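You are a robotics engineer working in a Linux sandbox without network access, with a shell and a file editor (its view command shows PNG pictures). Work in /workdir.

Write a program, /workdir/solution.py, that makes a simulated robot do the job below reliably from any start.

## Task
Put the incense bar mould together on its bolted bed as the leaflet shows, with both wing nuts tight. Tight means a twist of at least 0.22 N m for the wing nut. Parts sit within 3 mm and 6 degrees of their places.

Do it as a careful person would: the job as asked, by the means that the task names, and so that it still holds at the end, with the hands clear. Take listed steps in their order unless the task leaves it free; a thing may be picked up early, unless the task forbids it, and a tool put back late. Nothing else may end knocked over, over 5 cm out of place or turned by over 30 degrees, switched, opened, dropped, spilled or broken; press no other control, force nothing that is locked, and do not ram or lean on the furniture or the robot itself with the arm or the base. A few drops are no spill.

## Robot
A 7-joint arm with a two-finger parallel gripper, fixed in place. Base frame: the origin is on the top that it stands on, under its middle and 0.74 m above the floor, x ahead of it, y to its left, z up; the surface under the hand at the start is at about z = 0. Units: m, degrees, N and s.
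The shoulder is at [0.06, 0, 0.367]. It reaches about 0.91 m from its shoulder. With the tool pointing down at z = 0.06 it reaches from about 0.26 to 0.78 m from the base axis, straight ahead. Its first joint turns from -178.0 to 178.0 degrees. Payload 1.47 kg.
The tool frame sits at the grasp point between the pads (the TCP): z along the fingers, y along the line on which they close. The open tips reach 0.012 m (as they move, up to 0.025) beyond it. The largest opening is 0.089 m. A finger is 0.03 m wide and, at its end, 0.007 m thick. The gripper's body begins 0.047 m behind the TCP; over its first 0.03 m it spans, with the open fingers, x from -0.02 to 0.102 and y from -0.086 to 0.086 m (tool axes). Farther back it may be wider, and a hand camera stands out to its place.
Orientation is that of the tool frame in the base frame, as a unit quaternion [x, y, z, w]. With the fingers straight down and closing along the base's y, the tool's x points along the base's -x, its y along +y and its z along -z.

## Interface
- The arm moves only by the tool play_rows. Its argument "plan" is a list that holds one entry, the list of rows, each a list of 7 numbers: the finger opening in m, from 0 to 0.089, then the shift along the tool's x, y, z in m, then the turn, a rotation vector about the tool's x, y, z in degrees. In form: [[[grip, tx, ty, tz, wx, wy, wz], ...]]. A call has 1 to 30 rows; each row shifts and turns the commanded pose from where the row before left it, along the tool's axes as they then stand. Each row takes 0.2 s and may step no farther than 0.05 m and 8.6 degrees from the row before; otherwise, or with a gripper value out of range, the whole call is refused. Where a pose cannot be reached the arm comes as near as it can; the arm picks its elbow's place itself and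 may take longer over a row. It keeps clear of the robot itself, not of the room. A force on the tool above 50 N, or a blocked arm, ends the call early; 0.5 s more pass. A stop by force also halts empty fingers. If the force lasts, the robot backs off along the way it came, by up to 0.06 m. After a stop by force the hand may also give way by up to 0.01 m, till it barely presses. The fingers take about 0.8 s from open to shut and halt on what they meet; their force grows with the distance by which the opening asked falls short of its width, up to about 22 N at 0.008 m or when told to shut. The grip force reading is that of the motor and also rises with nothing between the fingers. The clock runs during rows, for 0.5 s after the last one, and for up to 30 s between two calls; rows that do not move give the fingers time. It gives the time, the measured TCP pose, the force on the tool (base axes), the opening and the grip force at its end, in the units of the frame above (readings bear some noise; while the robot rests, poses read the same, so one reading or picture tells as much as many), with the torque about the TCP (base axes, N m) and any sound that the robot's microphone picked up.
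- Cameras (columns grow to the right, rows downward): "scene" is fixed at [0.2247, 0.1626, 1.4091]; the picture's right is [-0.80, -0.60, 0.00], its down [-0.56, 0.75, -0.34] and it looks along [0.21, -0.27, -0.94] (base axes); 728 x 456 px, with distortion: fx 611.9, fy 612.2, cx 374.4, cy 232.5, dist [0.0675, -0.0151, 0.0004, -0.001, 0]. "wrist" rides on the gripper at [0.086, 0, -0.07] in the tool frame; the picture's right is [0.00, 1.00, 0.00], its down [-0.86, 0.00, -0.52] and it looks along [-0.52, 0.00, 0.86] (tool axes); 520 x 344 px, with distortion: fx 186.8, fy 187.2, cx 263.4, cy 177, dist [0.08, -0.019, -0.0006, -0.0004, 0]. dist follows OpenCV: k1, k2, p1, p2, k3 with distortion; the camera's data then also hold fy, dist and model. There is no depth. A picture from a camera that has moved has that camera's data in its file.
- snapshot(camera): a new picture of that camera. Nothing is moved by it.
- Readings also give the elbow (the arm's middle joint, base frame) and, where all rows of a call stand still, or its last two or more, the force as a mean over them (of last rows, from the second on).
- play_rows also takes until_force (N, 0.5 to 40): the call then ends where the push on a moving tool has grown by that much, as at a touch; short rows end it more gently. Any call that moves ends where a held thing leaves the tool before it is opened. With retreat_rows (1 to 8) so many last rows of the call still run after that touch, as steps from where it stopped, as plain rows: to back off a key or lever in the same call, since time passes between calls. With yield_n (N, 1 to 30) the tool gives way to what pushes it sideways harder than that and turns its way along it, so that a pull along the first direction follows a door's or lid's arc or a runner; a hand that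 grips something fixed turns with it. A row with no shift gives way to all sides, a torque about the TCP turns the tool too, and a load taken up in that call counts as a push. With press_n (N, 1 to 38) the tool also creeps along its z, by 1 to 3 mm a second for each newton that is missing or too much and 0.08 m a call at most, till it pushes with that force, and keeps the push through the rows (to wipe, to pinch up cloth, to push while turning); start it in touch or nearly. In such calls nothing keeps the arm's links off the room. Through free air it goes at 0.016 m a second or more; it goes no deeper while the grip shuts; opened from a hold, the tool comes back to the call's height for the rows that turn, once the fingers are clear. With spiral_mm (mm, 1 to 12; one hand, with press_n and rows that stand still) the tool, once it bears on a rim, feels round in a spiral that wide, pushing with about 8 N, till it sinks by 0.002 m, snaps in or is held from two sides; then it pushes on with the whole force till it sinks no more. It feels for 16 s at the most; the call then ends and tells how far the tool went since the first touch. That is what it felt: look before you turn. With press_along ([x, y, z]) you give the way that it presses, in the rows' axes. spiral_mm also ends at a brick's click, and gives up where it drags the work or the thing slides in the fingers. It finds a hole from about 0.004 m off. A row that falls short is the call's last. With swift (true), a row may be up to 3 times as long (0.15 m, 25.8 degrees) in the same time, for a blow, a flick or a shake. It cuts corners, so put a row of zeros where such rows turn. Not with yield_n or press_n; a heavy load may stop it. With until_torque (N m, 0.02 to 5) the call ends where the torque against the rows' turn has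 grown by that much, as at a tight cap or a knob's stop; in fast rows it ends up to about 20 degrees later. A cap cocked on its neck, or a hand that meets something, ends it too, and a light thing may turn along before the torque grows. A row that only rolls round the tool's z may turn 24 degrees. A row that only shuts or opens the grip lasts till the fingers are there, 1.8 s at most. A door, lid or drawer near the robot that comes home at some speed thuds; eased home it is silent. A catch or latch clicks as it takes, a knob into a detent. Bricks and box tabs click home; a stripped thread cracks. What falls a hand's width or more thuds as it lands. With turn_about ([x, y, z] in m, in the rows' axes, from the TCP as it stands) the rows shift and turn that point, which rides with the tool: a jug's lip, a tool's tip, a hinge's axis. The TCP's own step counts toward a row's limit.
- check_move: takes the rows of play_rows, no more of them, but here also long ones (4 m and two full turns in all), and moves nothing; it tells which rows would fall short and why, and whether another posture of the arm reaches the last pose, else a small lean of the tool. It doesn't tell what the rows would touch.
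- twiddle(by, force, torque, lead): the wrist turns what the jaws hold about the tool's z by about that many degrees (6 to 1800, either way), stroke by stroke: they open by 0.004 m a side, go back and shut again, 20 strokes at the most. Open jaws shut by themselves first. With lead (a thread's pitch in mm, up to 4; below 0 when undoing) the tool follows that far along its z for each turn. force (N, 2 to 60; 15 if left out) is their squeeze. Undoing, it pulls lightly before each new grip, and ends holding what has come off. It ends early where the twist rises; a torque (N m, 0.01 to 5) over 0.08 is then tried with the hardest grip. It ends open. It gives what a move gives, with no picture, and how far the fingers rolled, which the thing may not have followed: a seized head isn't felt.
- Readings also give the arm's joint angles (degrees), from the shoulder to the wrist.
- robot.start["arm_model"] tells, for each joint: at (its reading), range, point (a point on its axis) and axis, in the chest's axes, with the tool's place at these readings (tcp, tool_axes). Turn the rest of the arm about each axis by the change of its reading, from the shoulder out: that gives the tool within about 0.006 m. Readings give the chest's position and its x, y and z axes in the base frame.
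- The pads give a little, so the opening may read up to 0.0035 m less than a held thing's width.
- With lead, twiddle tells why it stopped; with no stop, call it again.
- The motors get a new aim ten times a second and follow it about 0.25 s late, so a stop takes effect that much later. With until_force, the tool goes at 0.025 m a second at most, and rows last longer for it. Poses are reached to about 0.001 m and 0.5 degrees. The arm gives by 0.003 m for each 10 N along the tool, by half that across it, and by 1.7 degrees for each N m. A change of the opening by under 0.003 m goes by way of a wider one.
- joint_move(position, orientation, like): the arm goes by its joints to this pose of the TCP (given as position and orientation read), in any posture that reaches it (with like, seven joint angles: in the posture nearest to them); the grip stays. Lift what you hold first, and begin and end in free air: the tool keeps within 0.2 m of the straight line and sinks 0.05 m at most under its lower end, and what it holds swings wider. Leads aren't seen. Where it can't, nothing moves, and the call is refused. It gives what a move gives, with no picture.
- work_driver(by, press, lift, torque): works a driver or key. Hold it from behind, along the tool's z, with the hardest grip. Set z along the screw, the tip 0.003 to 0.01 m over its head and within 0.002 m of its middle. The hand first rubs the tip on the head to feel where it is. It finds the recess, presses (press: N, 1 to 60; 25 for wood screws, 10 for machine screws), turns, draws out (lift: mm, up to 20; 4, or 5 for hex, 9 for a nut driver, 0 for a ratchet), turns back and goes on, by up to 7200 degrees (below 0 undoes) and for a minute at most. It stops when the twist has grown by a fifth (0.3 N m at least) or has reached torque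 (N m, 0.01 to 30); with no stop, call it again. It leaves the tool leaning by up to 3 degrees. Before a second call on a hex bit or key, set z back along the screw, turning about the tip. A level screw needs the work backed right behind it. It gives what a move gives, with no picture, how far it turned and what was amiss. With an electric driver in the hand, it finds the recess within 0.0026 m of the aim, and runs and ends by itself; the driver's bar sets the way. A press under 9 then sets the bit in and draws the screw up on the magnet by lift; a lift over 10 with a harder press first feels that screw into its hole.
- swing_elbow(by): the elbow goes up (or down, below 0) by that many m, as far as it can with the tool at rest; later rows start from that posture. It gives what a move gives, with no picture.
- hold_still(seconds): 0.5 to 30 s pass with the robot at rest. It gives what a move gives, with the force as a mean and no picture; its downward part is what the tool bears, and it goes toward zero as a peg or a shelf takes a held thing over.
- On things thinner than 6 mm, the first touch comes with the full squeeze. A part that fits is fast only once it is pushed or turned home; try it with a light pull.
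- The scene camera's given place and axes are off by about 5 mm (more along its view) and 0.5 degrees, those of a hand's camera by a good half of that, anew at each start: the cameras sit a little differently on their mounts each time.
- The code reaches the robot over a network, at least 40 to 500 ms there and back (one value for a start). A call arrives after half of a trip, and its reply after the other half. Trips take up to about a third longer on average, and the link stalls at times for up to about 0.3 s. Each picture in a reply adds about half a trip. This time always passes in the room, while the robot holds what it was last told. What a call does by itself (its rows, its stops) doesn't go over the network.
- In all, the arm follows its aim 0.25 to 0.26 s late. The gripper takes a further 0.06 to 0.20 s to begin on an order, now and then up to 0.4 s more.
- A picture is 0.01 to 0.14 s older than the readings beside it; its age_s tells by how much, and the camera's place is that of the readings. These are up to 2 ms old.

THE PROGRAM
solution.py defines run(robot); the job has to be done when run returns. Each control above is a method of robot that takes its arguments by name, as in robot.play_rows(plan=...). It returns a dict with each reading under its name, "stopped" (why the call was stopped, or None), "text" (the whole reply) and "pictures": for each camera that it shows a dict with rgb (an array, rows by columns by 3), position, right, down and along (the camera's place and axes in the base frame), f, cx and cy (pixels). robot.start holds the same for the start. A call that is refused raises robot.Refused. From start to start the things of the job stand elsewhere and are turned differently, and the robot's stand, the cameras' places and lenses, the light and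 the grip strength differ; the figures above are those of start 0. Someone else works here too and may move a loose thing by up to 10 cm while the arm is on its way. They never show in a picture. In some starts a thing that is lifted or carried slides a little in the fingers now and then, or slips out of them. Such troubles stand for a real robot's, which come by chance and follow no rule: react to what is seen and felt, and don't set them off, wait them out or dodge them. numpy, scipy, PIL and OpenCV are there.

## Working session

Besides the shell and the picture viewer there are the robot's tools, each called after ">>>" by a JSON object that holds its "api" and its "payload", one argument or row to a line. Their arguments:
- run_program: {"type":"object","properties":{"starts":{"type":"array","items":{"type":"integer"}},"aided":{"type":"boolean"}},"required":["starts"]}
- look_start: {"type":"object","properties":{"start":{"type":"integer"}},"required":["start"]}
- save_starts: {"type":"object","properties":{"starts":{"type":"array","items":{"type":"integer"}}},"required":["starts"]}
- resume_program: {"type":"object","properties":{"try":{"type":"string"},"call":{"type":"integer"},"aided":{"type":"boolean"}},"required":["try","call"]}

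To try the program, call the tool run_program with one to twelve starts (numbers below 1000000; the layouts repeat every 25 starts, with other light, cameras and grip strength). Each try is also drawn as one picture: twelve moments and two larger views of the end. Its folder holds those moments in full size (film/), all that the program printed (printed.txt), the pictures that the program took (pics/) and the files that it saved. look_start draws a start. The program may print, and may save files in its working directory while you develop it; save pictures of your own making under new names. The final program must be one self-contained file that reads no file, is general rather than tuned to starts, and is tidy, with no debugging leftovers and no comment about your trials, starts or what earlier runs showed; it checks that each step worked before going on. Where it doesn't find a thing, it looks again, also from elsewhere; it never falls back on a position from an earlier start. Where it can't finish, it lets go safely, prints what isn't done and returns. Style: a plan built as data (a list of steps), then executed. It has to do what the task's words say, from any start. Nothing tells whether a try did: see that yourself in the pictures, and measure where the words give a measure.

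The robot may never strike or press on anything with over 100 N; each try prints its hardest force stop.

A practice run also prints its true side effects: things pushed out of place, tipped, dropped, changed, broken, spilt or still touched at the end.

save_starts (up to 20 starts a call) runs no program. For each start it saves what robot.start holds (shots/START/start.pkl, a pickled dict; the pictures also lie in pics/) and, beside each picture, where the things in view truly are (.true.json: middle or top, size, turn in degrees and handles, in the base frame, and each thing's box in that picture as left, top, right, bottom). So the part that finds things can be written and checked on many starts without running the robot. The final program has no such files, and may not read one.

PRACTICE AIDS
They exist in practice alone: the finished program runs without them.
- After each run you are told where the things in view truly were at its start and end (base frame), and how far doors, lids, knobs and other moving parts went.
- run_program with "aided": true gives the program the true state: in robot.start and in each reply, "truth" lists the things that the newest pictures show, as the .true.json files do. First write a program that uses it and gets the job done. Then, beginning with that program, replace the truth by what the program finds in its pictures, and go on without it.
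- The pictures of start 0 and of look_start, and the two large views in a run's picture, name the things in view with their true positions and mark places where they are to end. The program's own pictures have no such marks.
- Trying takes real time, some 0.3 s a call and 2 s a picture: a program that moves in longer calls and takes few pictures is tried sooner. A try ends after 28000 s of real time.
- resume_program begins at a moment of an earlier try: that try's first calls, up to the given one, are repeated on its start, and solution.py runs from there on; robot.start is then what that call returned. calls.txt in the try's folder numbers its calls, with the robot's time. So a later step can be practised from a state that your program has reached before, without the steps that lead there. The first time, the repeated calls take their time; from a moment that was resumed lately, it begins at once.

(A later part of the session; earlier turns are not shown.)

```bash
cd /workdir && cat src/c_view.py src/d_fit.py src/e_bed.py
```

```text
# ---------------------------------------------------------------- pictures

MOUNT = np.array([[0.0, -0.8563, -0.5165, 0.08625],
                  [1.0, 0.0, 0.0, 0.0],
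                  [0.0, -0.5165, 0.8563, -0.06995],
                  [0.0, 0.0, 0.0, 1.0]])


class Lens:
    """What the wrist camera's pictures share: the error of its mount and its colour cast."""

    def __init__(self):
        self.error = np.eye(4)
        self.gain = np.ones(3, np.float32)


class View:
    """A wrist picture with the poses of the camera and of the hand."""

    def __init__(self, picture, lens, opening):
        self.lens, self.opening = lens, opening
        self.raw = np.asarray(picture["rgb"], np.float32)
        self.size = np.array(self.raw.shape[1::-1])
        self.focus = np.array([picture["f"], picture.get("fy", picture["f"])])
        self.centre = np.array([picture["cx"], picture["cy"]])
        self.dist = np.array(picture.get("dist", np.zeros(5)), float)
        axes = np.column_stack([picture[k] for k in ("right", "down", "along")])
        self.given = np.eye(4)
        self.given[:3, :3] = Rotation.from_matrix(axes).as_matrix()
        self.given[:3, 3] = picture["position"]
        self.hand = self.given @ inv(MOUNT)

    @property
    def camera(self):
        return self.given @ self.lens.error

    @property
    def rgb(self):
        return self.raw * self.lens.gain

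    def project(self, points):
        """Pixels of base-frame points; far off the picture for points out of the lens's field."""
        camera = self.camera
        q = (np.asarray(points) - camera[:3, 3]) @ camera[:3, :3]
        depth = np.maximum(q[..., 2], 1e-4)
        x, y = q[..., 0] / depth, q[..., 1] / depth
        r = x * x + y * y
        k1, k2, p1, p2, k3 = self.dist
        gain = 1 + r * (k1 + r * (k2 + r * k3))
        uv = np.stack([x * gain + 2 * p1 * x * y + p2 * (r + 2 * x * x),
                       y * gain + 2 * p2 * x * y + p1 * (r + 2 * y * y)], -1)
        return np.where((r < 3.2)[..., None], uv * self.focus + self.centre, -1000.0)

    def on_plane(self, pixels, z):
        """Where the rays of these pixels meet the level plane at height z."""
        K = np.array([[self.focus[0], 0, self.centre[0]], [0, self.focus[1], self.centre[1]], [0, 0, 1]])
        flat = cv2.undistortPoints(np.asarray(pixels, float).reshape(-1, 1, 2), K, self.dist)
        camera = self.camera
        rays = np.c_[flat.reshape(-1, 2), np.ones(len(flat))] @ camera[:3, :3].T
        return camera[:3, 3] + rays * ((z - camera[2, 3]) / np.minimum(rays[:, 2], -1e-3))[:, None]

    def hidden(self, points):
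        """Which of these points the fingers hide."""
        to_hand = inv(self.hand)
        fingers = hand_solids(self.opening)[:10] + np.array([[-1.5], [1.5]]) * MM
        return blocked(fingers, apply(to_hand, self.camera[:3, 3]), apply(to_hand, points))

    def in_frame(self, pixels, margin):
        """Whether the pixels lie in the picture, and above the gripper's body at its foot."""
        return np.all((pixels > margin) & (pixels < self.size - [1, 32] - margin), axis=-1)


def sample(image, pixels):
    """The image's values at these pixels, which may be an array of any shape."""
    pixels = np.asarray(pixels, np.float32)
    grid = pixels.reshape(len(pixels), -1, 2)
    values = cv2.remap(image.astype(np.float32, copy=False), grid, None, cv2.INTER_LINEAR,
                       borderMode=cv2.BORDER_REPLICATE)
    return values.reshape(pixels.shape[:-1] + image.shape[2:])


def peaks(image, size, floor):
    """Pixels (column, row) of the local maxima above floor, the highest first."""
    top = (image >= cv2.dilate(image, np.ones((size, size), np.uint8))) & (image > floor)
    rows, columns = np.nonzero(top)
    order = np.argsort(-image[rows, columns])
    return np.c_[columns, rows][order]


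def vertex(before, at, after):
    """Offset of a parabola's top from the middle one of three samples."""
    return np.clip(0.5 * (before - after) / np.minimum(before - 2 * at + after, -1e-9), -1, 1)


# ---------------------------------------------------------------- fitting shapes to pictures

ON_TABLE = np.array([10 * MM, 10 * MM, 0.05 * MM, 1e-4, 1e-4, 0.2])


@dataclass
class Fit:
    pose: np.ndarray
    match: float        # share of the edges in view that show where they should
    seen: float         # share of the edges that were in view


def likeness(colours, paint, slack=1.0):
    """1 for this paint, or a brighter or purer shade of it; towards 0 for darker shades and other hues."""
    paint = np.asarray(paint)
    light, full = colours.sum(axis=-1, keepdims=True) + 1, paint.sum(axis=-1, keepdims=True) + 1
    hue, tint = colours / light - 1 / 3, paint / full - 1 / 3
    purity = (hue * tint).sum(axis=-1, keepdims=True) / ((tint * tint).sum(axis=-1, keepdims=True) + 1e-9)
    darker = np.minimum(np.log(light / full), 0)[..., 0] / 0.3
    stray = np.linalg.norm(hue - np.clip(purity, 1, 1.5) * tint, axis=-1) / 0.055
    return 1 / (1 + (darker ** 2 + stray ** 2) / slack ** 2)


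def colours_at(view, pixels):
    return sample(view.raw, pixels) * view.lens.gain


def in_sight(view, shape, T, screens=()):
    """Which rim points the picture shows; screens are (pose, boxes) of things that may hide them."""
    points = apply(T, shape.rim)
    shown = view.in_frame(view.project(points), 3) & ~view.hidden(points)
    for place, solids in [(T, shape.solids + np.array([[0.3], [-0.3]]) * MM), *screens]:
        shown &= ~blocked(solids, apply(inv(place), view.camera[:3, 3]), apply(inv(place), points))
    return shown


def rim_pixels(view, shape, T, shown):
    """Pixels of these rim points, and the unit vectors that point from them into the face."""
    points = apply(T, shape.rim[shown])
    pixels = view.project(points)
    along = view.project(points + 0.2 * MM * shape.tangents[shown] @ T[:3, :3].T) - pixels
    along /= np.linalg.norm(along, axis=1, keepdims=True) + 1e-9
    return pixels, np.c_[along[:, 1], -along[:, 0]]


def find_edges(view, shape, T, shown, reach):
    """For each rim point: the nearby edge pixel with the part's paint inside, its normal, and its clearness."""
    pixels, normals = rim_pixels(view, shape, T, shown)
    steps = np.arange(-reach - 2, reach + 2.01, 0.5)
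    colours = colours_at(view, pixels[:, None] + normals[:, None] * steps[:, None])
    inside, outside = colours[:, 5:-1], colours[:, 1:-5]
    slack = np.interp(distance(T, view.camera), [0.15, 0.33], [2.4, 1.0])   # near the hand, parts lie in its shadow
    slope = np.linalg.norm(colours[:, 3:-1] - colours[:, 1:-3], axis=2)
    crest = (slope[:, 1:-1] >= slope[:, :-2]) & (slope[:, 1:-1] > slope[:, 2:])
    merit = crest * likeness(inside, shape.paint, slack) ** 2 * (1 - likeness(outside, inside))
    best = (merit * np.exp(-0.3 * (steps[3:-3] / reach) ** 2)).argmax(axis=1)
    each = np.arange(len(pixels))
    offset = steps[3:-3][best] + 0.5 * vertex(*(slope[each, best + k] for k in range(3)))
    return pixels + normals * offset[:, None], normals, np.clip(merit[each, best] / 0.2, 0, 1)


def fit(shape, T, views, spread=ON_TABLE, reach=4.0, screens=()):
    """Refines the pose T; spread is how far each of its six freedoms may be off, in its own axes."""
    v, match, seen = np.zeros(6), 0.0, 0.0
    for reach in (reach, max(reach / 2, 1.5), 1.5, 1.5):
        P = T @ motion(v * spread)
        sights = [(view, in_sight(view, shape, P, screens)) for view in views]
        sights = [(view, shown) for view, shown in sights if shown.sum() >= 8]
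        if not sights:
            return Fit(T, 0.0, 0.0)
        edges, normals, clear = map(np.concatenate, zip(*(find_edges(view, shape, P, shown, reach)
                                                         for view, shown in sights)))

        def gaps(v):
            points = apply(T @ motion(v * spread), shape.rim)
            pixels = np.vstack([view.project(points[shown]) for view, shown in sights])
            return ((pixels - edges) * normals).sum(axis=1)

        for _ in range(3):
            gap = gaps(v)
            slopes = np.column_stack([(gaps(v + 1e-3 * e) - gap) / 1e-3 for e in np.eye(6)])
            weight = clear / (1 + (gap / (0.35 * reach)) ** 2)
            v -= np.linalg.solve(slopes.T * weight @ slopes + np.eye(6), slopes.T * weight @ gap + v)
        share = np.concatenate([shape.weight[shown] for _, shown in sights])
        match = np.average(clear * (abs(gaps(v)) < 0.9), weights=share)
        seen = np.average(np.any([shown for _, shown in sights], axis=0), weights=shape.weight)
    return Fit(T @ motion(v * spread), match, seen)


def best_of(shape, poses, view, screens=()):
    """Of these poses, the one whose rim has most of the part's paint inside and least outside."""
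    poses = np.array(poses)
    shown = in_sight(view, shape, poses[0], screens)
    if not shown.any():
        return poses[0]
    step = 1.3 * distance(poses[0], view.camera) / view.focus[0] * shape.inward[shown]
    turns, shifts = poses[:, :3, :3].transpose(0, 2, 1), poses[:, None, :3, 3]
    inside, outside = (likeness(colours_at(view, view.project(points @ turns + shifts)), shape.paint)
                       for points in (shape.rim[shown] + step, shape.rim[shown] - step))
    return poses[((inside - outside) @ shape.weight[shown]).argmax()]


def along(T, reach, pitch):
    """T, and poses beside it along its x."""
    return [T] + [T @ pose((x, 0, 0)) for x in np.arange(-reach, reach + 1e-6, pitch)]


def spots_on_level(shape, view, level, count):
    """The likeliest places for this shape standing at this height, from a plan view of the picture."""
    pitch = max(2 * MM, shape.size[0] / 90)
    heights, counts = np.unique(shape.rim[:, 2], return_counts=True)
    main = abs(shape.rim[:, 2] - heights[counts.argmax()]) < 4 * MM
    middle = view.on_plane([[view.centre[0], 0.42 * view.size[1]]], level + heights[counts.argmax()])[0]
    axis = np.arange(-0.9 * view.camera[2, 3] - shape.size[0] / 4, 0.9 * view.camera[2, 3] + shape.size[0] / 4, pitch)
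    grid = middle + np.stack([*np.meshgrid(axis, axis), np.zeros((len(axis),) * 2)], -1)
    pixels = view.project(grid)
    plan = (likeness(colours_at(view, pixels), shape.paint) * view.in_frame(pixels, 0)).astype(np.float32)
    radius = int(np.linalg.norm(shape.rim[main, :2], axis=1).max() / pitch) + 3
    top, turn = np.zeros_like(plan), np.zeros_like(plan)
    for yaw in np.arange(0, shape.period, min(12.0, np.degrees(1.8 / radius))):
        stencil = np.zeros((2 * radius + 1,) * 2, np.float32)
        for side in (1, -1):
            cells = apply(pose(yaw=yaw), shape.rim[main] / pitch + side * 1.1 * shape.inward[main]) + radius
            np.add.at(stencil, tuple(np.round(cells[:, 1::-1]).astype(int).T), side / main.sum())
        score = cv2.filter2D(plan, -1, stencil, borderType=cv2.BORDER_CONSTANT)
        turn[score > top] = yaw
        top = np.maximum(top, score)
    for _ in range(count):
        row, column = np.unravel_index(top.argmax(), top.shape)
        if top[row, column] < 0.12:
            return
        spot = pose((*grid[row, column, :2], level), turn[row, column])
        top[(abs(apply(inv(spot), grid)[..., :2]) < shape.size[:2] / 2 + 6 * MM).all(axis=-1)] = 0
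        yield spot


def detect(shape, view, count):
    """Fits of this shape wherever the picture seems to show one."""
    fits = []
    for level in shape.levels:
        for T in spots_on_level(shape, view, level * MM, count):
            T = best_of(shape, [T @ pose(yaw=yaw) for yaw in range(0, shape.period, 12)], view)
            found = fit(shape, T, [view], reach=3)
            if found.match > 0.5:
                fits.append(fit(shape, best_of(shape, along(found.pose, 0.03, 1.5 * MM), view), [view], reach=2))
    return fits


# ---------------------------------------------------------------- finding the bed

def spot_image(view, radius):
    """How much brighter than its surroundings a white spot of this radius (px) is."""
    white = view.rgb.min(axis=2)
    around = cv2.GaussianBlur(white, (0, 0), 1.6 * radius)
    return (cv2.GaussianBlur(white, (0, 0), 0.7 * radius) - around) / (around + 10)


def spot_bed(view):
    """The bare bed's rough pose, from its four white bolt heads on plain grey, or None."""
    spots = spot_image(view, max(1.5, BOLT_RADIUS * view.focus[0] / view.camera[2, 3]))
    white = cv2.GaussianBlur(view.rgb.min(axis=2), (0, 0), 0.8) + 5
    plate = np.array([(x, y, 12) for x in range(-80, 81, 8) for y in range(-64, 65, 8)]) * MM
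    rings = BOLTS[:, None] + circle(0, 0, 12, 0) * MM
    places = view.on_plane(peaks(spots, 5, 0.03)[:500], BOLTS[0, 2])
    apart = np.linalg.norm(places[:, None] - places[None], axis=2)
    best, best_score = None, 1.12
    for i, j in zip(*np.nonzero(np.triu(abs(apart - 2 * np.hypot(*BOLTS[0, :2])) < 7 * MM))):
        across = places[j] - places[i]
        for side in (1, -1):
            yaw = np.arctan2(across[1], across[0]) + side * np.arctan2(BOLTS[0, 1], BOLTS[0, 0])
            bed = pose((places[i] + places[j]) * [0.5, 0.5, 0], np.degrees(yaw))
            heads = view.project(apply(bed, BOLTS))
            if view.in_frame(heads, 4).all() and sample(spots, heads).min() > 0.02:
                around = np.percentile(sample(white, view.project(apply(bed, rings))), 85, axis=1)
                score = (sample(white, heads) / around).min()
                dark, light = np.percentile(sample(white, view.project(apply(bed, plate))), [12, 88])
                if score > best_score and light < 1.7 * dark:
                    best, best_score = bed, score
    if best is not None and best[:2, 0] @ (best[:2, 3] - SHOULDER[:2]) < 0:
        best = best @ pose(yaw=180)
    return best


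def find_spot(view, point, radius, reach):
    """The pixel of the white spot within reach (px) of where this point should show, or None."""
    pixel = view.project(point)
    if not view.in_frame(pixel, reach + 2) or view.hidden(point[None])[0]:
        return None
    size = max(1.0, radius * view.focus[0] / np.linalg.norm(point - view.camera[:3, 3]))
    corner = np.round(pixel).astype(int) - reach
    window = spot_image(view, size)[corner[1]:corner[1] + 2 * reach + 1, corner[0]:corner[0] + 2 * reach + 1]
    row, column = np.unravel_index(window.argmax(), window.shape)
    if min(row, column) == 0 or max(row, column) == 2 * reach or window[row, column] < 0.025:
        return None
    return corner + [column + vertex(*window[row, column - 1:column + 2]),
                     row + vertex(*window[row - 1:row + 2, column])]


def calibrate(views, bed, lens):
    """Fits the bed's pose and the camera mount's error together; gives the pose and the misfit (px)."""
    bolts = [(point, BOLT_RADIUS, 0.4) for point in BOLTS]
    pins = [(point, 1.5 * MM, 1.0) for point in PIN_TIPS]
    spread = np.r_[[3 * MM] * 3, [0.006] * 3, 0.02, 0.02, 0.7 * MM, 0.1]
    guess = np.zeros(10)

    def placed(v):
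        lens.error = motion(v[:6])
        return bed @ pose(v[6:9], np.degrees(v[9]))

    for marks, reach in ((bolts, 11), (bolts + pins, 4), (bolts + pins, 3)):
        T = placed(guess)
        seen = [(view, point, weight, find_spot(view, apply(T, point), radius, reach))
                for view in views for point, radius, weight in marks]
        seen = [entry for entry in seen if entry[3] is not None]
        if len(seen) < 2 * len(views):
            return bed, np.inf

        def misfit(v):
            T = placed(v)
            gaps = [weight * (view.project(apply(T, point)) - pixel) for view, point, weight, pixel in seen]
            return np.r_[np.concatenate(gaps), 0.15 * v / spread]

        result = least_squares(misfit, guess, loss="soft_l1", f_scale=0.15, x_scale=spread)
        guess = result.x
    return placed(guess), np.percentile(abs(result.fun[:-10]), 75)
```

```bash
cd /workdir && cat src/f_arm.py src/g_bench.py
```

```text
# ---------------------------------------------------------------- the arm

def wrist_state(hand):
    """For a hand pose with the elbow up: the shoulder-to-wrist distance, and the last joint's angle."""
    flange = hand[:3, 3] - 0.247 * hand[:3, 2] - SHOULDER
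    outward = flange * [1, 1, 0]
    outward = outward - (outward @ hand[:3, 2]) * hand[:3, 2]
    outward /= np.linalg.norm(outward)
    roll = np.degrees(np.arctan2(-outward @ hand[:3, 1], outward @ hand[:3, 0]))
    return np.linalg.norm(flange - 0.076 * outward), roll


def strain(hand):
    """0 for a pose that the arm reaches with ease, growing towards its limits and infinite beyond."""
    span, roll = wrist_state(hand)
    if not 0.148 < span < 0.642 or abs(roll) > 163:
        return np.inf
    return 60 * max(0.18 - span, span - 0.60, 0) + max(abs(roll) - 120, 0) / 20


def gaze(target, height, yaw, lean=0.0):
    """The hand pose from which the camera, at this height, shows the target clear of the fingers."""
    hand = hand_pose((0, 0, 0), yaw, lean)
    ray = hand[:3, :3] @ [-0.3, 0, 1]
    hand[:3, 3] = target + ray * (height - target[2]) / ray[2] - (hand @ MOUNT)[:3, 3]
    return hand


def overhead(target, height):
    """A gaze with the camera's side away from the robot, leaning as the distance needs."""
    radius = np.linalg.norm(target[:2] - SHOULDER[:2])
    return gaze(target, height, azimuth(pose(target)), np.interp(radius, [0.15, 0.35, 0.55, 0.8], [-5, 15, 20, 38]))


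def azimuth(T):
    return np.degrees(np.arctan2(T[1, 3] - SHOULDER[1], T[0, 3] - SHOULDER[0]))


def sweep(A, B, step=0.035):
    """Poses from A to B round the shoulder, turning the way that the last joint's range allows."""
    def polar(T):
        local = pose(yaw=-azimuth(T)) @ T
        axis = np.cross(-UP, local[:3, 2])
        sine = np.linalg.norm(axis)
        lean = axis * np.arcsin(min(sine, 1.0)) / max(sine, 1e-9)
        upright = motion(np.r_[0, 0, 0, -lean]) @ local
        return np.r_[np.linalg.norm(T[:2, 3] - SHOULDER[:2]), azimuth(T), T[2, 3], yaw_of(upright), lean]

    def cartesian(v):
        turned = motion(np.r_[v[0], 0, v[2], v[4:]]) @ hand_pose((0, 0, 0), v[3])
        return pose(SHOULDER * [1, 1, 0], v[1]) @ turned

    a, b = polar(A), polar(B)
    change = abs(b - a)
    length = np.linalg.norm([change[0], max(a[0], b[0]) * np.radians(change[1]), change[2]])
    turn = abs(b[1] + b[3] - a[1] - a[3]) + np.degrees(np.linalg.norm(change[4:]))
    count = int(np.ceil(max(length / step, turn / 7.5, 1)))
    return [cartesian(a + (b - a) * k / count) for k in range(1, count + 1)]


def line(A, B, step=0.03):
    """Poses on the straight way from A to B."""
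    v = as_motion(inv(A) @ B)
    count = int(np.ceil(max(np.linalg.norm(v[:3]) / step, np.degrees(np.linalg.norm(v[3:])) / 7.5, 1)))
    return [A @ motion(v * k / count) for k in range(1, count + 1)]


class Arm:
    """Moves the hand through absolute poses, and keeps the newest readings."""

    def __init__(self, robot):
        self.robot = robot
        self.lens = Lens()
        self.grip = WIDEST
        self.bias = np.zeros(3)
        self.looks = 0
        self.read(robot.start)

    def read(self, reply):
        self.reply = reply
        self.hand = np.eye(4)
        self.hand[:3, :3] = Rotation.from_quat(reply["orientation"]).as_matrix()
        self.hand[:3, 3] = reply["position"] + self.bias
        self.opening = reply["width"]
        self.force = np.array(reply["ft_force"])
        self.joints = np.array(reply["joint angles"])
        return reply.get("stopped")

    def play(self, rows, **options):
        """Plays rows of steps with the present grip; gives the reason if they were stopped."""
        for first in range(0, len(rows), 30):
            plan = [[self.grip, *map(float, row)] for row in rows[first:first + 30]]
            stopped = self.read(self.robot.play_rows(plan=[plan], **options))
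            if stopped:
                return stopped
        return None

    def follow(self, poses, rest=0, **options):
        steps = [as_motion(inv(a) @ b) for a, b in zip([self.hand] + poses, poses)]
        rows = [np.r_[v[:3], np.degrees(v[3:])] for v in steps] + [np.zeros(6)] * rest
        return self.play(rows, **options)

    def move(self, goal, step=0.03, **options):
        return self.follow(line(self.hand, goal, step), **options)

    def lift(self, dz, step=0.02, **options):
        return self.move(raised(self.hand, dz), step, **options)

    def settle(self, goal, point=(0, 0, 0)):
        """Brings a point of the hand level over its goal. The arm stops on a grid, so it goes by whole steps."""
        for _ in range(4):
            turn = np.degrees(as_motion(inv(self.hand) @ goal)[3:])
            turn = np.where(abs(turn) > 0.33, np.round(turn * 2) / 2, 0)
            aim = self.hand @ motion(np.r_[0, 0, 0, np.radians(turn)])
            shift = (apply(goal, point) - apply(aim, point)) / MM
            shift = np.where(abs(shift) > [0.6, 0.6, 1.2], np.round(shift), 0)
            if not turn.any() and not shift.any():
                return
            if self.move(pose(shift * MM) @ aim, rest=1):
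                raise Setback("the hand met something")

    def set_grip(self, opening):
        self.grip = float(np.clip(opening, 0.0, WIDEST))
        self.play([np.zeros(6)] * 2)

    def unfold(self, goal):
        """Goes to goal by the joints, into the posture with the elbow up."""
        like = [azimuth(goal), 0.0, 0.0, 125.0, 0.0, 45.0, wrist_state(goal)[1]]
        self.read(self.robot.joint_move(position=goal[:3, 3].tolist(), like=[float(q) for q in like],
                                        orientation=Rotation.from_matrix(goal[:3, :3]).as_quat().tolist()))

    def look(self):
        """A new picture. Its camera data also tell the hand's pose more finely than the readings."""
        view = View(self.robot.snapshot(camera="wrist")["pictures"]["wrist"], self.lens, self.opening)
        self.looks += 1
        self.bias += (view.hand[:3, 3] - self.reply["position"] - self.bias) / min(self.looks, 8)
        self.hand = view.hand.copy()
        return view


# ---------------------------------------------------------------- the bench

STOCK = {LINER: 1, COMB: 2, WALL: 4, RAMMER: 3, BAR: 1, NUT: 2}
STATIONS = ([(0, 0), (-0.25, 0), (0.28, 0)],
            [(-0.25, -0.14), (0, -0.14), (0.33, -0.14), (0.3, 0.15), (0, 0.15), (-0.2, 0.1)])
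SURE = 0.8


@dataclass(eq=False)
class Part:
    shape: Shape
    pose: np.ndarray
    seat: np.ndarray = None     # its seat, once it is in it
    held: np.ndarray = None     # its pose in the hand, while it is held


def overlap(shape, A, B):
    """Whether two parts of this shape would share some room."""
    return depth_in(shape.solids, apply(inv(A) @ B, shape.skin)).min() < 0.5 * MM


class Bench:
    """What is known of the bed and the things around it, and the way through them."""

    def __init__(self, arm):
        self.arm = arm
        self.bed = None
        self.parts = []
        self.fixtures = [(skin(STAND, 12 * MM), 10 * MM)]

    def loose(self, shape):
        return [part for part in self.parts if part.shape is shape and part.seat is None]

    def screens(self, part):
        """The things that may hide this part."""
        near = [other for other in self.parts if other is not part and distance(other.pose, part.pose) < 0.2]
        return [(self.bed, POSTS)] + [(other.pose, other.shape.solids) for other in near]

    def gaps(self, solids, T, skip=None):
        """The gaps between boxes at the pose T and each thing near them, the table first."""
        corners = np.array([np.where(pick, high, low) for low, high in solids for pick in np.ndindex(2, 2, 2)])
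        gaps = [apply(T, corners)[:, 2].min()]
        low, high = corners.min(axis=0) - 0.04, corners.max(axis=0) + 0.04
        things = [(apply(part.pose, part.shape.skin), 0) for part in self.parts if part is not skip]
        for points, pad in self.fixtures + things:
            points = apply(inv(T), points)
            points = points[((points > low) & (points < high)).all(axis=1)]
            if len(points):
                gaps.append(depth_in(solids, points).min() - pad)
        return np.array(gaps)

    def travel(self, goal, load=None):
        """Takes the hand up, over and down to the goal, as low as the things in the way allow."""
        arm = self.arm
        hand = hand_solids(max(arm.grip, arm.opening))

        def free(T):
            room = self.gaps(hand, T, load).min()
            if load:
                room = min(room, self.gaps(load.shape.solids, T @ load.held, load).min())
            return room > 14 * MM

        lowest = max(arm.hand[2, 3], goal[2, 3])
        for height in (0, *np.arange(min(arm.hand[2, 3], goal[2, 3]) + 0.02, max(lowest, 0.4), 0.02)):
            start, end = (raised(T, max(height - T[2, 3], 0)) for T in (arm.hand, goal))
            across = sweep(start, end)
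            if all(free(T) for T in [start] + across):
                break
        up = line(arm.hand, start) + [start] if distance(arm.hand, start) else []
        down = [end] + line(end, goal, 0.02) if distance(end, goal) else []
        stopped = arm.follow(up + across + down, rest=1)
        if not stopped and distance(arm.hand, goal) > 6 * MM:
            stopped = arm.move(goal, rest=1)
        if stopped or distance(arm.hand, goal) > 6 * MM or angle_between(arm.hand, goal) > 3:
            raise Setback(f"the hand did not get there ({stopped or 'out of reach'})")

    def view_of(self, x, y, height=0.40):
        self.travel(overhead(apply(self.bed, (x, y, 0)), height))
        return self.arm.look()

    def find_bed(self):
        """Looks round from high up until two pictures agree on the bed; gives the pictures."""
        arm = self.arm
        arm.lift(max(0.38 - arm.hand[2, 3], 0))
        rounds = itertools.product((0.41, 0.55, 0.3), (-20, 35, -45, 60, 10, -80, 95))
        for count, (radius, bearing) in enumerate(rounds):
            goal = overhead(apply(pose(SHOULDER * [1, 1, 0], bearing), (radius, 0, 0)), 0.48)
            if count == 0:
                arm.unfold(goal)
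            arm.follow(sweep(arm.hand, goal), rest=1)
            first = arm.look()
            guess = spot_bed(first)
            if guess is not None:
                arm.follow(sweep(arm.hand, overhead(guess[:3, 3], 0.41)), rest=1)
                second = arm.look()
                self.bed = spot_bed(second)
                if self.bed is not None and distance(self.bed, guess) < 0.02:
                    return [first, second]
        raise Setback("the bed is not to be seen")

    def take_stock(self):
        """Finds the bed, the leaflet and the parts, and calibrates the camera on the bed."""
        arm, lens = self.arm, self.arm.lens
        views = self.find_bed()
        table = apply(self.bed, [(x * MM, y * MM, 0) for x in range(-200, 200, 10) for y in range(-200, 200, 10)])
        lens.gain = 100 / np.median(sample(views[1].raw, views[1].project(table)), axis=0)
        views += [self.view_of(x, y) for x, y in STATIONS[0][1:]]
        self.bed, _ = calibrate(views, self.bed, lens)
        leaflets = [found for view in views for found in detect(LEAFLET, view, 2) if found.seen > 0.3]
        if leaflets:
            leaflet = max(leaflets, key=lambda found: found.match)
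            self.fixtures.append((apply(leaflet.pose, LEAFLET.skin), 8 * MM))
        close = []
        for turn, height in ((130, 0.26), (45, 0.22), (-45, 0.3), (-130, 0.24)):
            self.travel(gaze(self.bed[:3, 3], height, azimuth(self.bed) + turn))
            close.append(arm.look())
        self.bed, misfit = calibrate(views + close, self.bed, lens)
        if misfit > 0.6:
            raise Setback("the pictures do not agree on the bed")
        self.fixtures += [(apply(self.bed, skin(solids, 4 * MM)), 0) for solids in (PLATE, POSTS)]
        for shape in STOCK:
            self.gather(shape, views[1:])

    def gather(self, shape, views):
        """Adds the parts of this shape that the pictures show and that are not known yet."""
        fits = [found for view in views for found in detect(shape, view, STOCK[shape] + 2)]
        for found in sorted(fits, key=lambda found: -found.match - 0.2 * found.seen):
            known = [part for part in self.parts if part.shape is shape]
            x, y, _ = apply(inv(self.bed), found.pose[:3, 3])
            if (len(known) < STOCK[shape] and found.match > SURE and found.seen > 0.6
                    and -0.44 < x < 0.55 and abs(y) < 0.4
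                    and not any(overlap(shape, part.pose, found.pose) for part in known)):
                self.parts.append(Part(shape, found.pose))

    def search(self, shape):
        """Looks from one place after another until a loose part of this shape is known."""
        for x, y in itertools.chain(*STATIONS):
            if self.loose(shape):
                return
            self.gather(shape, [self.view_of(x, y)])
        if not self.loose(shape):
            raise Setback(f"no {shape.name} is to be seen")
```

```bash
cd /workdir && cat src/h_work.py dev/hooks.py dev/tail1.py dev/dv.py dev/sh.py dev/refit.py dev/t14.py
```

```text
# ---------------------------------------------------------------- taking and fitting parts

IN_HAND = np.array([3 * MM, 0.7 * MM, 1.0 * MM, 0.005, 0.02, 0.008])
IN_SEAT = np.array([3 * MM, 3 * MM, 2 * MM, 0.03, 0.03, 0.03])
NUDGES = [(0, 0), (1, 0), (-1, 0), (0, 1), (0, -1), (2, 0), (-2, 0), (1, 1), (-1, -1), (1, -1), (-1, 1)]


def grasps(shape):
    """The ways to hold a part, as (cost, pose of the hand in the part's frame), the plainest first."""
    ways = []
    for lean, (rank, offset), flip in itertools.product((0, 15, -15, 30, -30, 45), enumerate(shape.offsets), (0, 180)):
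        dip = 15 * np.sin(np.radians(lean))
        tips = hand_pose(np.array([offset + dip, 0, shape.tips + abs(dip)]) * MM, 0, lean)
        ways.append((abs(lean) / 12 + 0.3 * rank, pose(yaw=flip) @ tips @ pose((0, 0, -tip_depth(shape.width * MM)))))
    return sorted(ways, key=lambda way: way[0])


class Fitter:
    """Takes parts from the bench and puts them in their seats."""

    def __init__(self, arm, bench):
        self.arm, self.bench = arm, bench

    def effort(self, hand, part):
        """How awkward it is to come down to this pose with the fingers round the part."""
        cost = max(strain(hand), strain(raised(hand, 0.06)))
        if cost < np.inf:
            shape = part.shape
            for opening, height in ((0, 0), (1, 0), (1, 0.015), (1, 0.035), (1, 0.06)):
                solids = hand_solids((shape.width + opening * shape.spare) * MM)
                gaps = self.bench.gaps(solids, raised(hand, height), part) / MM
                if gaps.min() < 0.9:
                    return np.inf
                cost += (np.maximum(7 - gaps, 0) ** 2).sum() / 25
        return cost

    def choose(self, parts, seats):
        """The best (part, grasp, seat, drop): drop is how far over the seat the fingers have to let go."""
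        best, least = None, np.inf
        for base, grasp in grasps(parts[0].shape):
            if base >= least:
                break
            cost, part = min(((self.effort(part.pose @ grasp, part), part) for part in parts), key=lambda way: way[0])
            for seat in seats if base + cost < least else ():
                for drop in np.arange(0, 0.62 * part.shape.entry, 2) * MM:
                    total = base + cost + drop / (3 * MM) + self.effort(raised(seat @ grasp, drop), part)
                    if total < least:
                        best, least = (part, grasp, seat, drop), total
                    if total < np.inf:
                        break
        return best

    def check_place(self, part):
        """Fits a lying part anew in a new picture; forgets it if it is no longer there."""
        view, screens = self.arm.look(), self.bench.screens(part)
        guess = best_of(part.shape, along(part.pose, 6 * MM, 1 * MM), view, screens)
        found = fit(part.shape, guess, [view], reach=5, screens=screens)
        if found.match < 0.6:
            self.bench.parts.remove(part)
            raise Setback(f"the {part.shape.name} is not where it was")
        part.pose = found.pose

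    def check_hold(self, part):
        """Fits the held part anew, since it may have slid in the fingers."""
        arm, shape = self.arm, part.shape
        if arm.opening < (shape.width - 3.6) * MM:
            raise Setback(f"the {shape.name} has slipped out")
        view = arm.look()
        found = fit(shape, arm.hand @ part.held, [view], IN_HAND, reach=5)
        part.pose, part.held = found.pose, inv(arm.hand) @ found.pose

    def take(self, part, grasp):
        arm, shape = self.arm, part.shape
        arm.grip = (shape.width + shape.spare) * MM
        over = shape.size[2] - shape.tips * MM + 5 * MM
        self.bench.travel(raised(part.pose @ grasp, over + 0.04))
        self.check_place(part)
        arm.move(raised(part.pose @ grasp, over), step=0.015, rest=1)
        self.check_place(part)
        goal = part.pose @ grasp
        arm.settle(raised(goal, over))
        arm.lift(goal[2, 3] - arm.hand[2, 3], until_force=5)
        if arm.hand[2, 3] > goal[2, 3] + 3 * MM:
            raise Setback(f"the fingers met something beside the {shape.name}")
        arm.settle(goal)
        arm.set_grip(0)
        if not -3.6 < arm.opening / MM - shape.width < 1.5:
            raise Setback(f"the fingers missed the {shape.name}")
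        off = as_motion(grasp @ inv(arm.hand) @ part.pose)
        part.held = inv(grasp) @ motion(off * [1, 0, 1, 0, 1, 0])
        arm.lift(0.014, step=0.005)

    def hover(self, part, seat):
        """Holds the part just over its pins, slots or studs."""
        height = part.shape.entry * MM + 2.5 * MM
        self.arm.move(raised(seat, height) @ inv(part.held), step=0.01, rest=1)
        self.check_hold(part)
        self.arm.settle(raised(seat, height) @ inv(part.held), part.held[:3, 3])

    def lower(self, part, seat, drop):
        """Feels the part down towards its seat, a little at a time; tells whether it got there."""
        arm = self.arm
        free = arm.force
        floor = drop - 0.7 * MM
        for height in [*np.arange(part.shape.entry * MM - 5 * MM, floor + 4 * MM, -9 * MM), floor]:
            error = (raised(seat, height) - arm.hand @ part.held)[:3, 3] / MM
            push = arm.force - free
            side = np.where(abs(push) > 3, np.sign(push), np.where(abs(error) > 1.1, np.sign(error), 0))
            stopped = arm.move(pose(np.r_[side[:2], error[2]] * MM) @ arm.hand, until_force=5)
            if stopped or arm.force[2] - free[2] > 10:
                break
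        return ((arm.hand @ part.held) - seat)[2, 3] < drop + 2 * MM

    def insert(self, part, seat, drop):
        arm = self.arm
        self.bench.travel(raised(seat, part.shape.entry * MM + 0.02) @ inv(part.held), part)
        self.check_hold(part)
        for nudge in NUDGES:
            aim = seat @ pose(np.r_[nudge, 0] * MM)
            self.hover(part, aim)
            if self.lower(part, aim, drop):
                return
            arm.lift((seat - arm.hand @ part.held)[2, 3] + part.shape.entry * MM + 2.5 * MM, step=0.01)
        raise Setback(f"the {part.shape.name} does not go in")

    def let_go(self, part):
        part.pose, part.held = self.arm.hand @ part.held, None
        self.arm.set_grip((part.shape.width + part.shape.spare) * MM)

    def check_seat(self, part, seat):
        """Looks at the part from two heights, and tells whether it sits in its seat."""
        views = []
        for rise in (0.025, 0.05):
            self.arm.lift(rise, step=0.0125, rest=1)
            views.append(self.arm.look())
        found = fit(part.shape, seat, views, IN_SEAT, screens=self.bench.screens(part))
        part.pose = found.pose
        return found.match > 0.5 and distance(found.pose, seat) < 2 * MM and angle_between(found.pose, seat) < 3

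    def fit_part(self, shape, seat):
        bench = self.bench
        bench.search(shape)
        seat = bench.bed @ seat
        choice = self.choose(bench.loose(shape), [seat @ pose(yaw=yaw) for yaw in range(0, 360, shape.period)])
        if choice is None:
            raise Setback(f"there is no way to take the {shape.name}")
        part, grasp, seat, drop = choice
        self.take(part, grasp)
        self.insert(part, seat, drop)
        self.let_go(part)
        part.seat = seat
        return self.check_seat(part, seat)


def seat_at(x, y, z, yaw=0):
    return pose(np.array([x, y, z]) * MM, yaw)


PLAN = [(LINER, seat_at(0, 0, 12)),
        (COMB, seat_at(95, 0, 18, 90)), (COMB, seat_at(-95, 0, 18, -90)),
        *[(WALL, seat_at(0, y, 18)) for y in (-27, -9, 9, 27)],
        *[(RAMMER, seat_at(0, y, 18)) for y in (-18, 18, 0)],
        (BAR, seat_at(0, 0, 75, 90))]


import pickle,time as _t,traceback,os
LOG=open('log.txt','w',buffering=1); VIEWS=[]; NCALL=[0]; TRUTH=[None]; BENCH=[None]
np.set_printoptions(precision=1,suppress=True,linewidth=200)
def say(*a): print(*a,file=LOG)
def fm(T): 
    v=as_motion(T); return '%s %s'%(np.round(v[:3]*1000,1),np.round(np.degrees(v[3:]),1))
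class Spy:
    def __init__(s,r): s.r=r; s.start=r.start
    def __getattr__(s,n):
        def f(**k):
            o=getattr(s.r,n)(**k); NCALL[0]+=1
            if 'truth' in o: TRUTH[0]=o['truth']
            if 'position' in o:
                snd=[l for l in o['text'].split('\n') if l.split(':')[0] not in ('time_s','position','orientation','ft_force','ft_torque','width','finger_force','joint angles','elbow','chest position','chest axes',"joints allow a turn about the tool's z of") and not l.startswith('ft_')]
                rows=np.array(k['plan'][0]) if 'plan' in k else np.zeros((1,7))
                say('  #%d t%.0f %s n%d d%s r%s'%(NCALL[0],o['time_s'],n[:4],len(rows),np.round(rows[:,1:4].sum(0)*1000,1),np.round(rows[:,4:].sum(0),1)),{a:b for a,b in k.items() if a not in('plan','position','orientation','like')} or '',
                    'p',np.round(np.array(o['position'])*1000,1),'F',o['ft_force'],'T',o['ft_torque'],'w%.1f'%(o['width']*1000),'J',np.round(o['joint angles']).astype(int),*[l[:150] for l in snd])
            return o
        return f
_look=Arm.look
def look(s):
    v=_look(s); v.n=NCALL[0]; VIEWS.append((NCALL[0],v.raw.astype(np.uint8),v.given,v.focus,v.centre,v.dist,v.opening,TRUTH[0])); return v
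Arm.look=look
FITS=[]
_fit=fit
def fit(shape,T,views,spread=ON_TABLE,reach=4.0,screens=()):
    f=_fit(shape,T,views,spread,reach,screens)
    if sys._getframe(1).f_code.co_name not in('detect',):
        say('  fit',sys._getframe(1).f_code.co_name,shape.name,[v.n for v in views],'m%.2f s%.2f'%(f.match,f.seen),'moved',fm(inv(T)@f.pose))
        FITS.append((sys._getframe(1).f_code.co_name,shape.name,[v.n for v in views],T,f.pose,f.match,f.seen))
    return f
import sys
def trace(cls,*names):
    for n in names:
        def mk(n,g):
            def f(s,*a,**k):
                say(n,*[x.name if isinstance(x,Shape) else x.shape.name for x in a if isinstance(x,(Shape,Part))]); t=_t.process_time()
                try: r=g(s,*a,**k)
                except Setback as e: say('SETBACK in',n,e); raise
                if n=='choose' and r: say('  chose',np.round(r[0].pose[:3,3]*1000),'grasp',np.round(r[1][:3,3]*1000),'lean %.0f'%np.degrees(np.arccos(min(1,-r[1][2,2]))),'drop',r[3]*1000,'span/roll',[np.round(np.multiply(wrist_state(T@r[1]),[1000,1])) for T in(r[0].pose,r[2])],'cpu %.1f'%(_t.process_time()-t))
                elif isinstance(r,(bool,np.bool_)): say('  ->',n,r)
                return r
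            return f
        if hasattr(cls,n): setattr(cls,n,mk(n,getattr(cls,n)))
def dump(arm,bench,tag=None):
    st=dict(bed=bench.bed,fixtures=bench.fixtures,parts=[(p.shape.name,p.pose,p.seat,p.held) for p in bench.parts],err=arm.lens.error,gain=arm.lens.gain,bias=arm.bias,grip=arm.grip,n=NCALL[0])
    if tag is not None: pickle.dump(st,open('state_%s.pkl'%tag,'wb')); say('STATE',tag,'after call',NCALL[0])
    else: pickle.dump((st,VIEWS,FITS),open('views.pkl','wb'))
def restore(arm,bench,path):
    st=pickle.load(open(path,'rb')); S={s.name:s for s in STOCK}
    bench.bed=st['bed']; bench.fixtures=st['fixtures']; bench.parts=[Part(S[n],p,s,h) for n,p,s,h in st['parts']]
    arm.lens.error=st['err']; arm.lens.gain=st['gain']; arm.bias=st['bias']; arm.looks=8; arm.grip=st['grip']; NCALL[0]=st['n']
    if 'position' in arm.robot.start: arm.read(arm.robot.start)
trace(Fitter,'choose','take','insert','hover','lower','let_go','check_seat','fit_part')
def run(robot):
    arm=Arm(Spy(robot)); bench=Bench(arm); fitter=Fitter(arm,bench)
    try:
        bench.take_stock(); say([(p.shape.name,np.round(p.pose[:3,3]*1000),round(yaw_of(p.pose))) for p in bench.parts])
        for k,(shape,seat) in enumerate(PLAN):
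            arm.play([np.zeros(6)]); dump(arm,bench,k)
            for attempt in range(2):
                try: print(k,shape.name,fitter.fit_part(shape,seat)); break
                except Setback as e:
                    print(k,e)
                    if arm.opening>.002 and arm.grip==0 or attempt: return
                    arm.lift(.04)
        arm.play([np.zeros(6)]); dump(arm,bench,len(PLAN))
    except Exception: traceback.print_exc()
    finally: dump(arm,bench)
import sys,pickle,glob,json,numpy as np
sys.path.insert(0,'/workdir/dev')
import glob as _g
exec(''.join(open(f).read() for f in sorted(_g.glob('/workdir/src/[a-y]_*.py'))))
from mont import mont
np.set_printoptions(precision=4,suppress=True,linewidth=170)
def mkview(raw,given,focus,centre,dist,opening,lens):
    return View(dict(rgb=raw,f=focus[0],fy=focus[1],cx=centre[0],cy=centre[1],dist=dist,position=given[:3,3],right=given[:3,0],down=given[:3,1],along=given[:3,2]),lens,opening)
def load_survey(p):
    V,bed,err,truth=pickle.load(open(p,'rb'))[:4]; lens=Lens(); lens.error=err
    return [(v[0],mkview(*v[1:],lens)) for v in V],bed,lens,truth
def load_log(p):
    lens=Lens(); lens.error=motion(np.r_[np.array([-0.193,-1.400,-0.716])*MM,np.radians([0.347,0.051,-0.074])])
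    L=pickle.load(open(p,'rb')); out=[]
    for o in L:
        if 'wrist' in o['pictures']: out.append(View(o['pictures']['wrist'],lens,o['pose']['width'] if 'pose' in o and isinstance(o['pose'],dict) else .089))
    return out,L
def canvas(view,k=3,gam=.75):
    return cv2.resize((255*(np.clip(view.rgb,0,255)/255)**gam).astype(np.uint8),None,fx=k,fy=k,interpolation=cv2.INTER_CUBIC)
def dots(im,px,k=3,c=(255,0,0),r=1):
    for u in np.reshape(px,(-1,2)):
        if abs(u).max()<900: cv2.circle(im,tuple(np.round(((u+.5)*k-.5)*16).astype(int)),int(r*16),c,-1,cv2.LINE_AA,4)
SHN={s.name:s for s in [*STOCK,LEAFLET]}
def load_run(d):
    st,VV,FITS=pickle.load(open(f'/workdir/runs/{d}/views.pkl','rb')); lens=Lens(); lens.error=st['err']; lens.gain=st['gain']
    V={}
    for n,*a,truth in VV: V[n]=mkview(*a,lens); V[n].truth=truth; V[n].n=n
    return st,V,FITS
def crop(view,sh,P,size=460,tag='',screens=(),rmax=400):
    shown=in_sight(view,sh,P,screens); px=view.project(apply(P,sh.rim))
    if shown.sum()<3: c=np.array([260,172]); r=260
    else: c=(px[shown].min(0)+px[shown].max(0))/2; r=min(rmax,max(np.ptp(px[shown],axis=0).max()/2+12,25))
    k=size/2/r; M=np.array([[k,0,size/2-k*c[0]],[0,k,size/2-k*c[1]]])
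    im=cv2.warpAffine((255*(np.clip(view.rgb,0,255)/255)**.8).astype(np.uint8),M,(size,size),flags=cv2.INTER_CUBIC)
    if shown.sum()>=3:
        e,n,cl=find_edges(view,sh,P,shown,1.5); ok=(cl>.5)&(abs(((e-px[shown])*n).sum(1))<.9)
        for u,o in zip(px[shown],ok): cv2.circle(im,tuple(np.round((M@[*u,1])*16).astype(int)),14,(0,255,0) if o else (255,0,0),-1,cv2.LINE_AA,4)
    cv2.putText(im,tag,(4,16),0,.55,(255,255,0),1); return im
def show(d,ns,out='/tmp/m.png',cols=4,size=440):
    st,V,FITS=load_run(d); ims=[]
    for fn,name,vs,T,P,m,s in FITS:
        for n in vs:
            if n in ns: ims.append(crop(V[n],SHN[name],P,size,'%d %s m%.2f'%(n,fn,m)))
    mont(ims,out,cols,1)
def fm(T): 
    v=as_motion(T); return '%s %s'%(np.round(v[:3]*1000,1),np.round(np.degrees(v[3:]),1))
exec(open('/workdir/dev/dv.py').read())
show(sys.argv[1],[int(a) for a in sys.argv[2:]])
exec(open('/workdir/dev/dv.py').read())
st,V,FITS=load_run(sys.argv[1])
for fn,name,vs,T,P,m,s in FITS[:int(sys.argv[2])]:
    f=fit(SHN[name],T,[V[n] for n in vs],{'check_hold':IN_HAND,'check_seat':IN_SEAT}.get(fn,ON_TABLE),reach=5)
    print(fn,name,vs,'%.2f->%.2f'%(m,f.match),fm(inv(P)@f.pose))
exec(open('/workdir/dev/t11.py').read().split("if __name__")[0])
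import time
SH={'mould liner':LINER,'end comb':COMB,'mould wall':WALL,'rammer':RAMMER,'press bar':BAR,'wing nut':NUT,'mould leaflet':LEAFLET}
def tpose(t):
    sh=SH[t['name']]
    if sh is LEAFLET: return pose((*t['centre'][:2],0),t['yaw'])@pose((0,-.0965,0))
    return pose((*t['centre'][:2],t['foot_top_z'][0]),t['yaw']+(90 if sh in(COMB,BAR) else 0))
def prep(p):
    s=int(p.split('start')[1].split('/')[0]); V,bed,lens,truth=load_survey(p)
    sv=[v for t,v in V if t=='survey']
    pts=apply(bed,[(x,y,0) for x in np.arange(-.2,.2,.01) for y in np.arange(-.2,.2,.01)])
    lens.gain=(100/np.median(colours_at(sv[0],sv[0].project(pts)),0)).astype(np.float32)
    bed,m=calibrate([v for t,v in V],bed,lens)
    return s,V,sv,bed,lens
if __name__=='__main__':
  for p in sorted(glob.glob('/workdir/runs/009_*/survey.pkl'))[int(sys.argv[1])::2]:
    s,V,sv,bed,lens=prep(p); T=things(s); t0=time.time()
    for name,sh in SH.items():
        tr=[tpose(t) for t in T if t['name']==name]; t1=time.time()
        found=[f for v in sv for f in detect(sh,v,{WALL:6,RAMMER:6,NUT:5,COMB:3}.get(sh,2)) if f.seen>.5]
        good=[[f for f in found if distance(f.pose,q)<(.005 if sh is not LEAFLET else .02) and abs(wrap(yaw_of(f.pose)-yaw_of(q),sh.period))<12 and abs(f.pose[2,3]-q[2,3])<.002] for q in tr]
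        bad=sorted([f for f in found if all(np.linalg.norm((f.pose-q)[:2,3])>.015 for q in tr)],key=lambda f:-f.match)[:2]
        print(s,name[-3:],'%.1fs'%(time.time()-t1),[round(float(max([f.match for f in g],default=0)),2) for g in good],*['%.2f/%.1f (%.2f %.2f)'%(f.match,f.seen,*apply(inv(bed),f.pose[:3,3])[:2]) for f in bad if f.match>.55])
```

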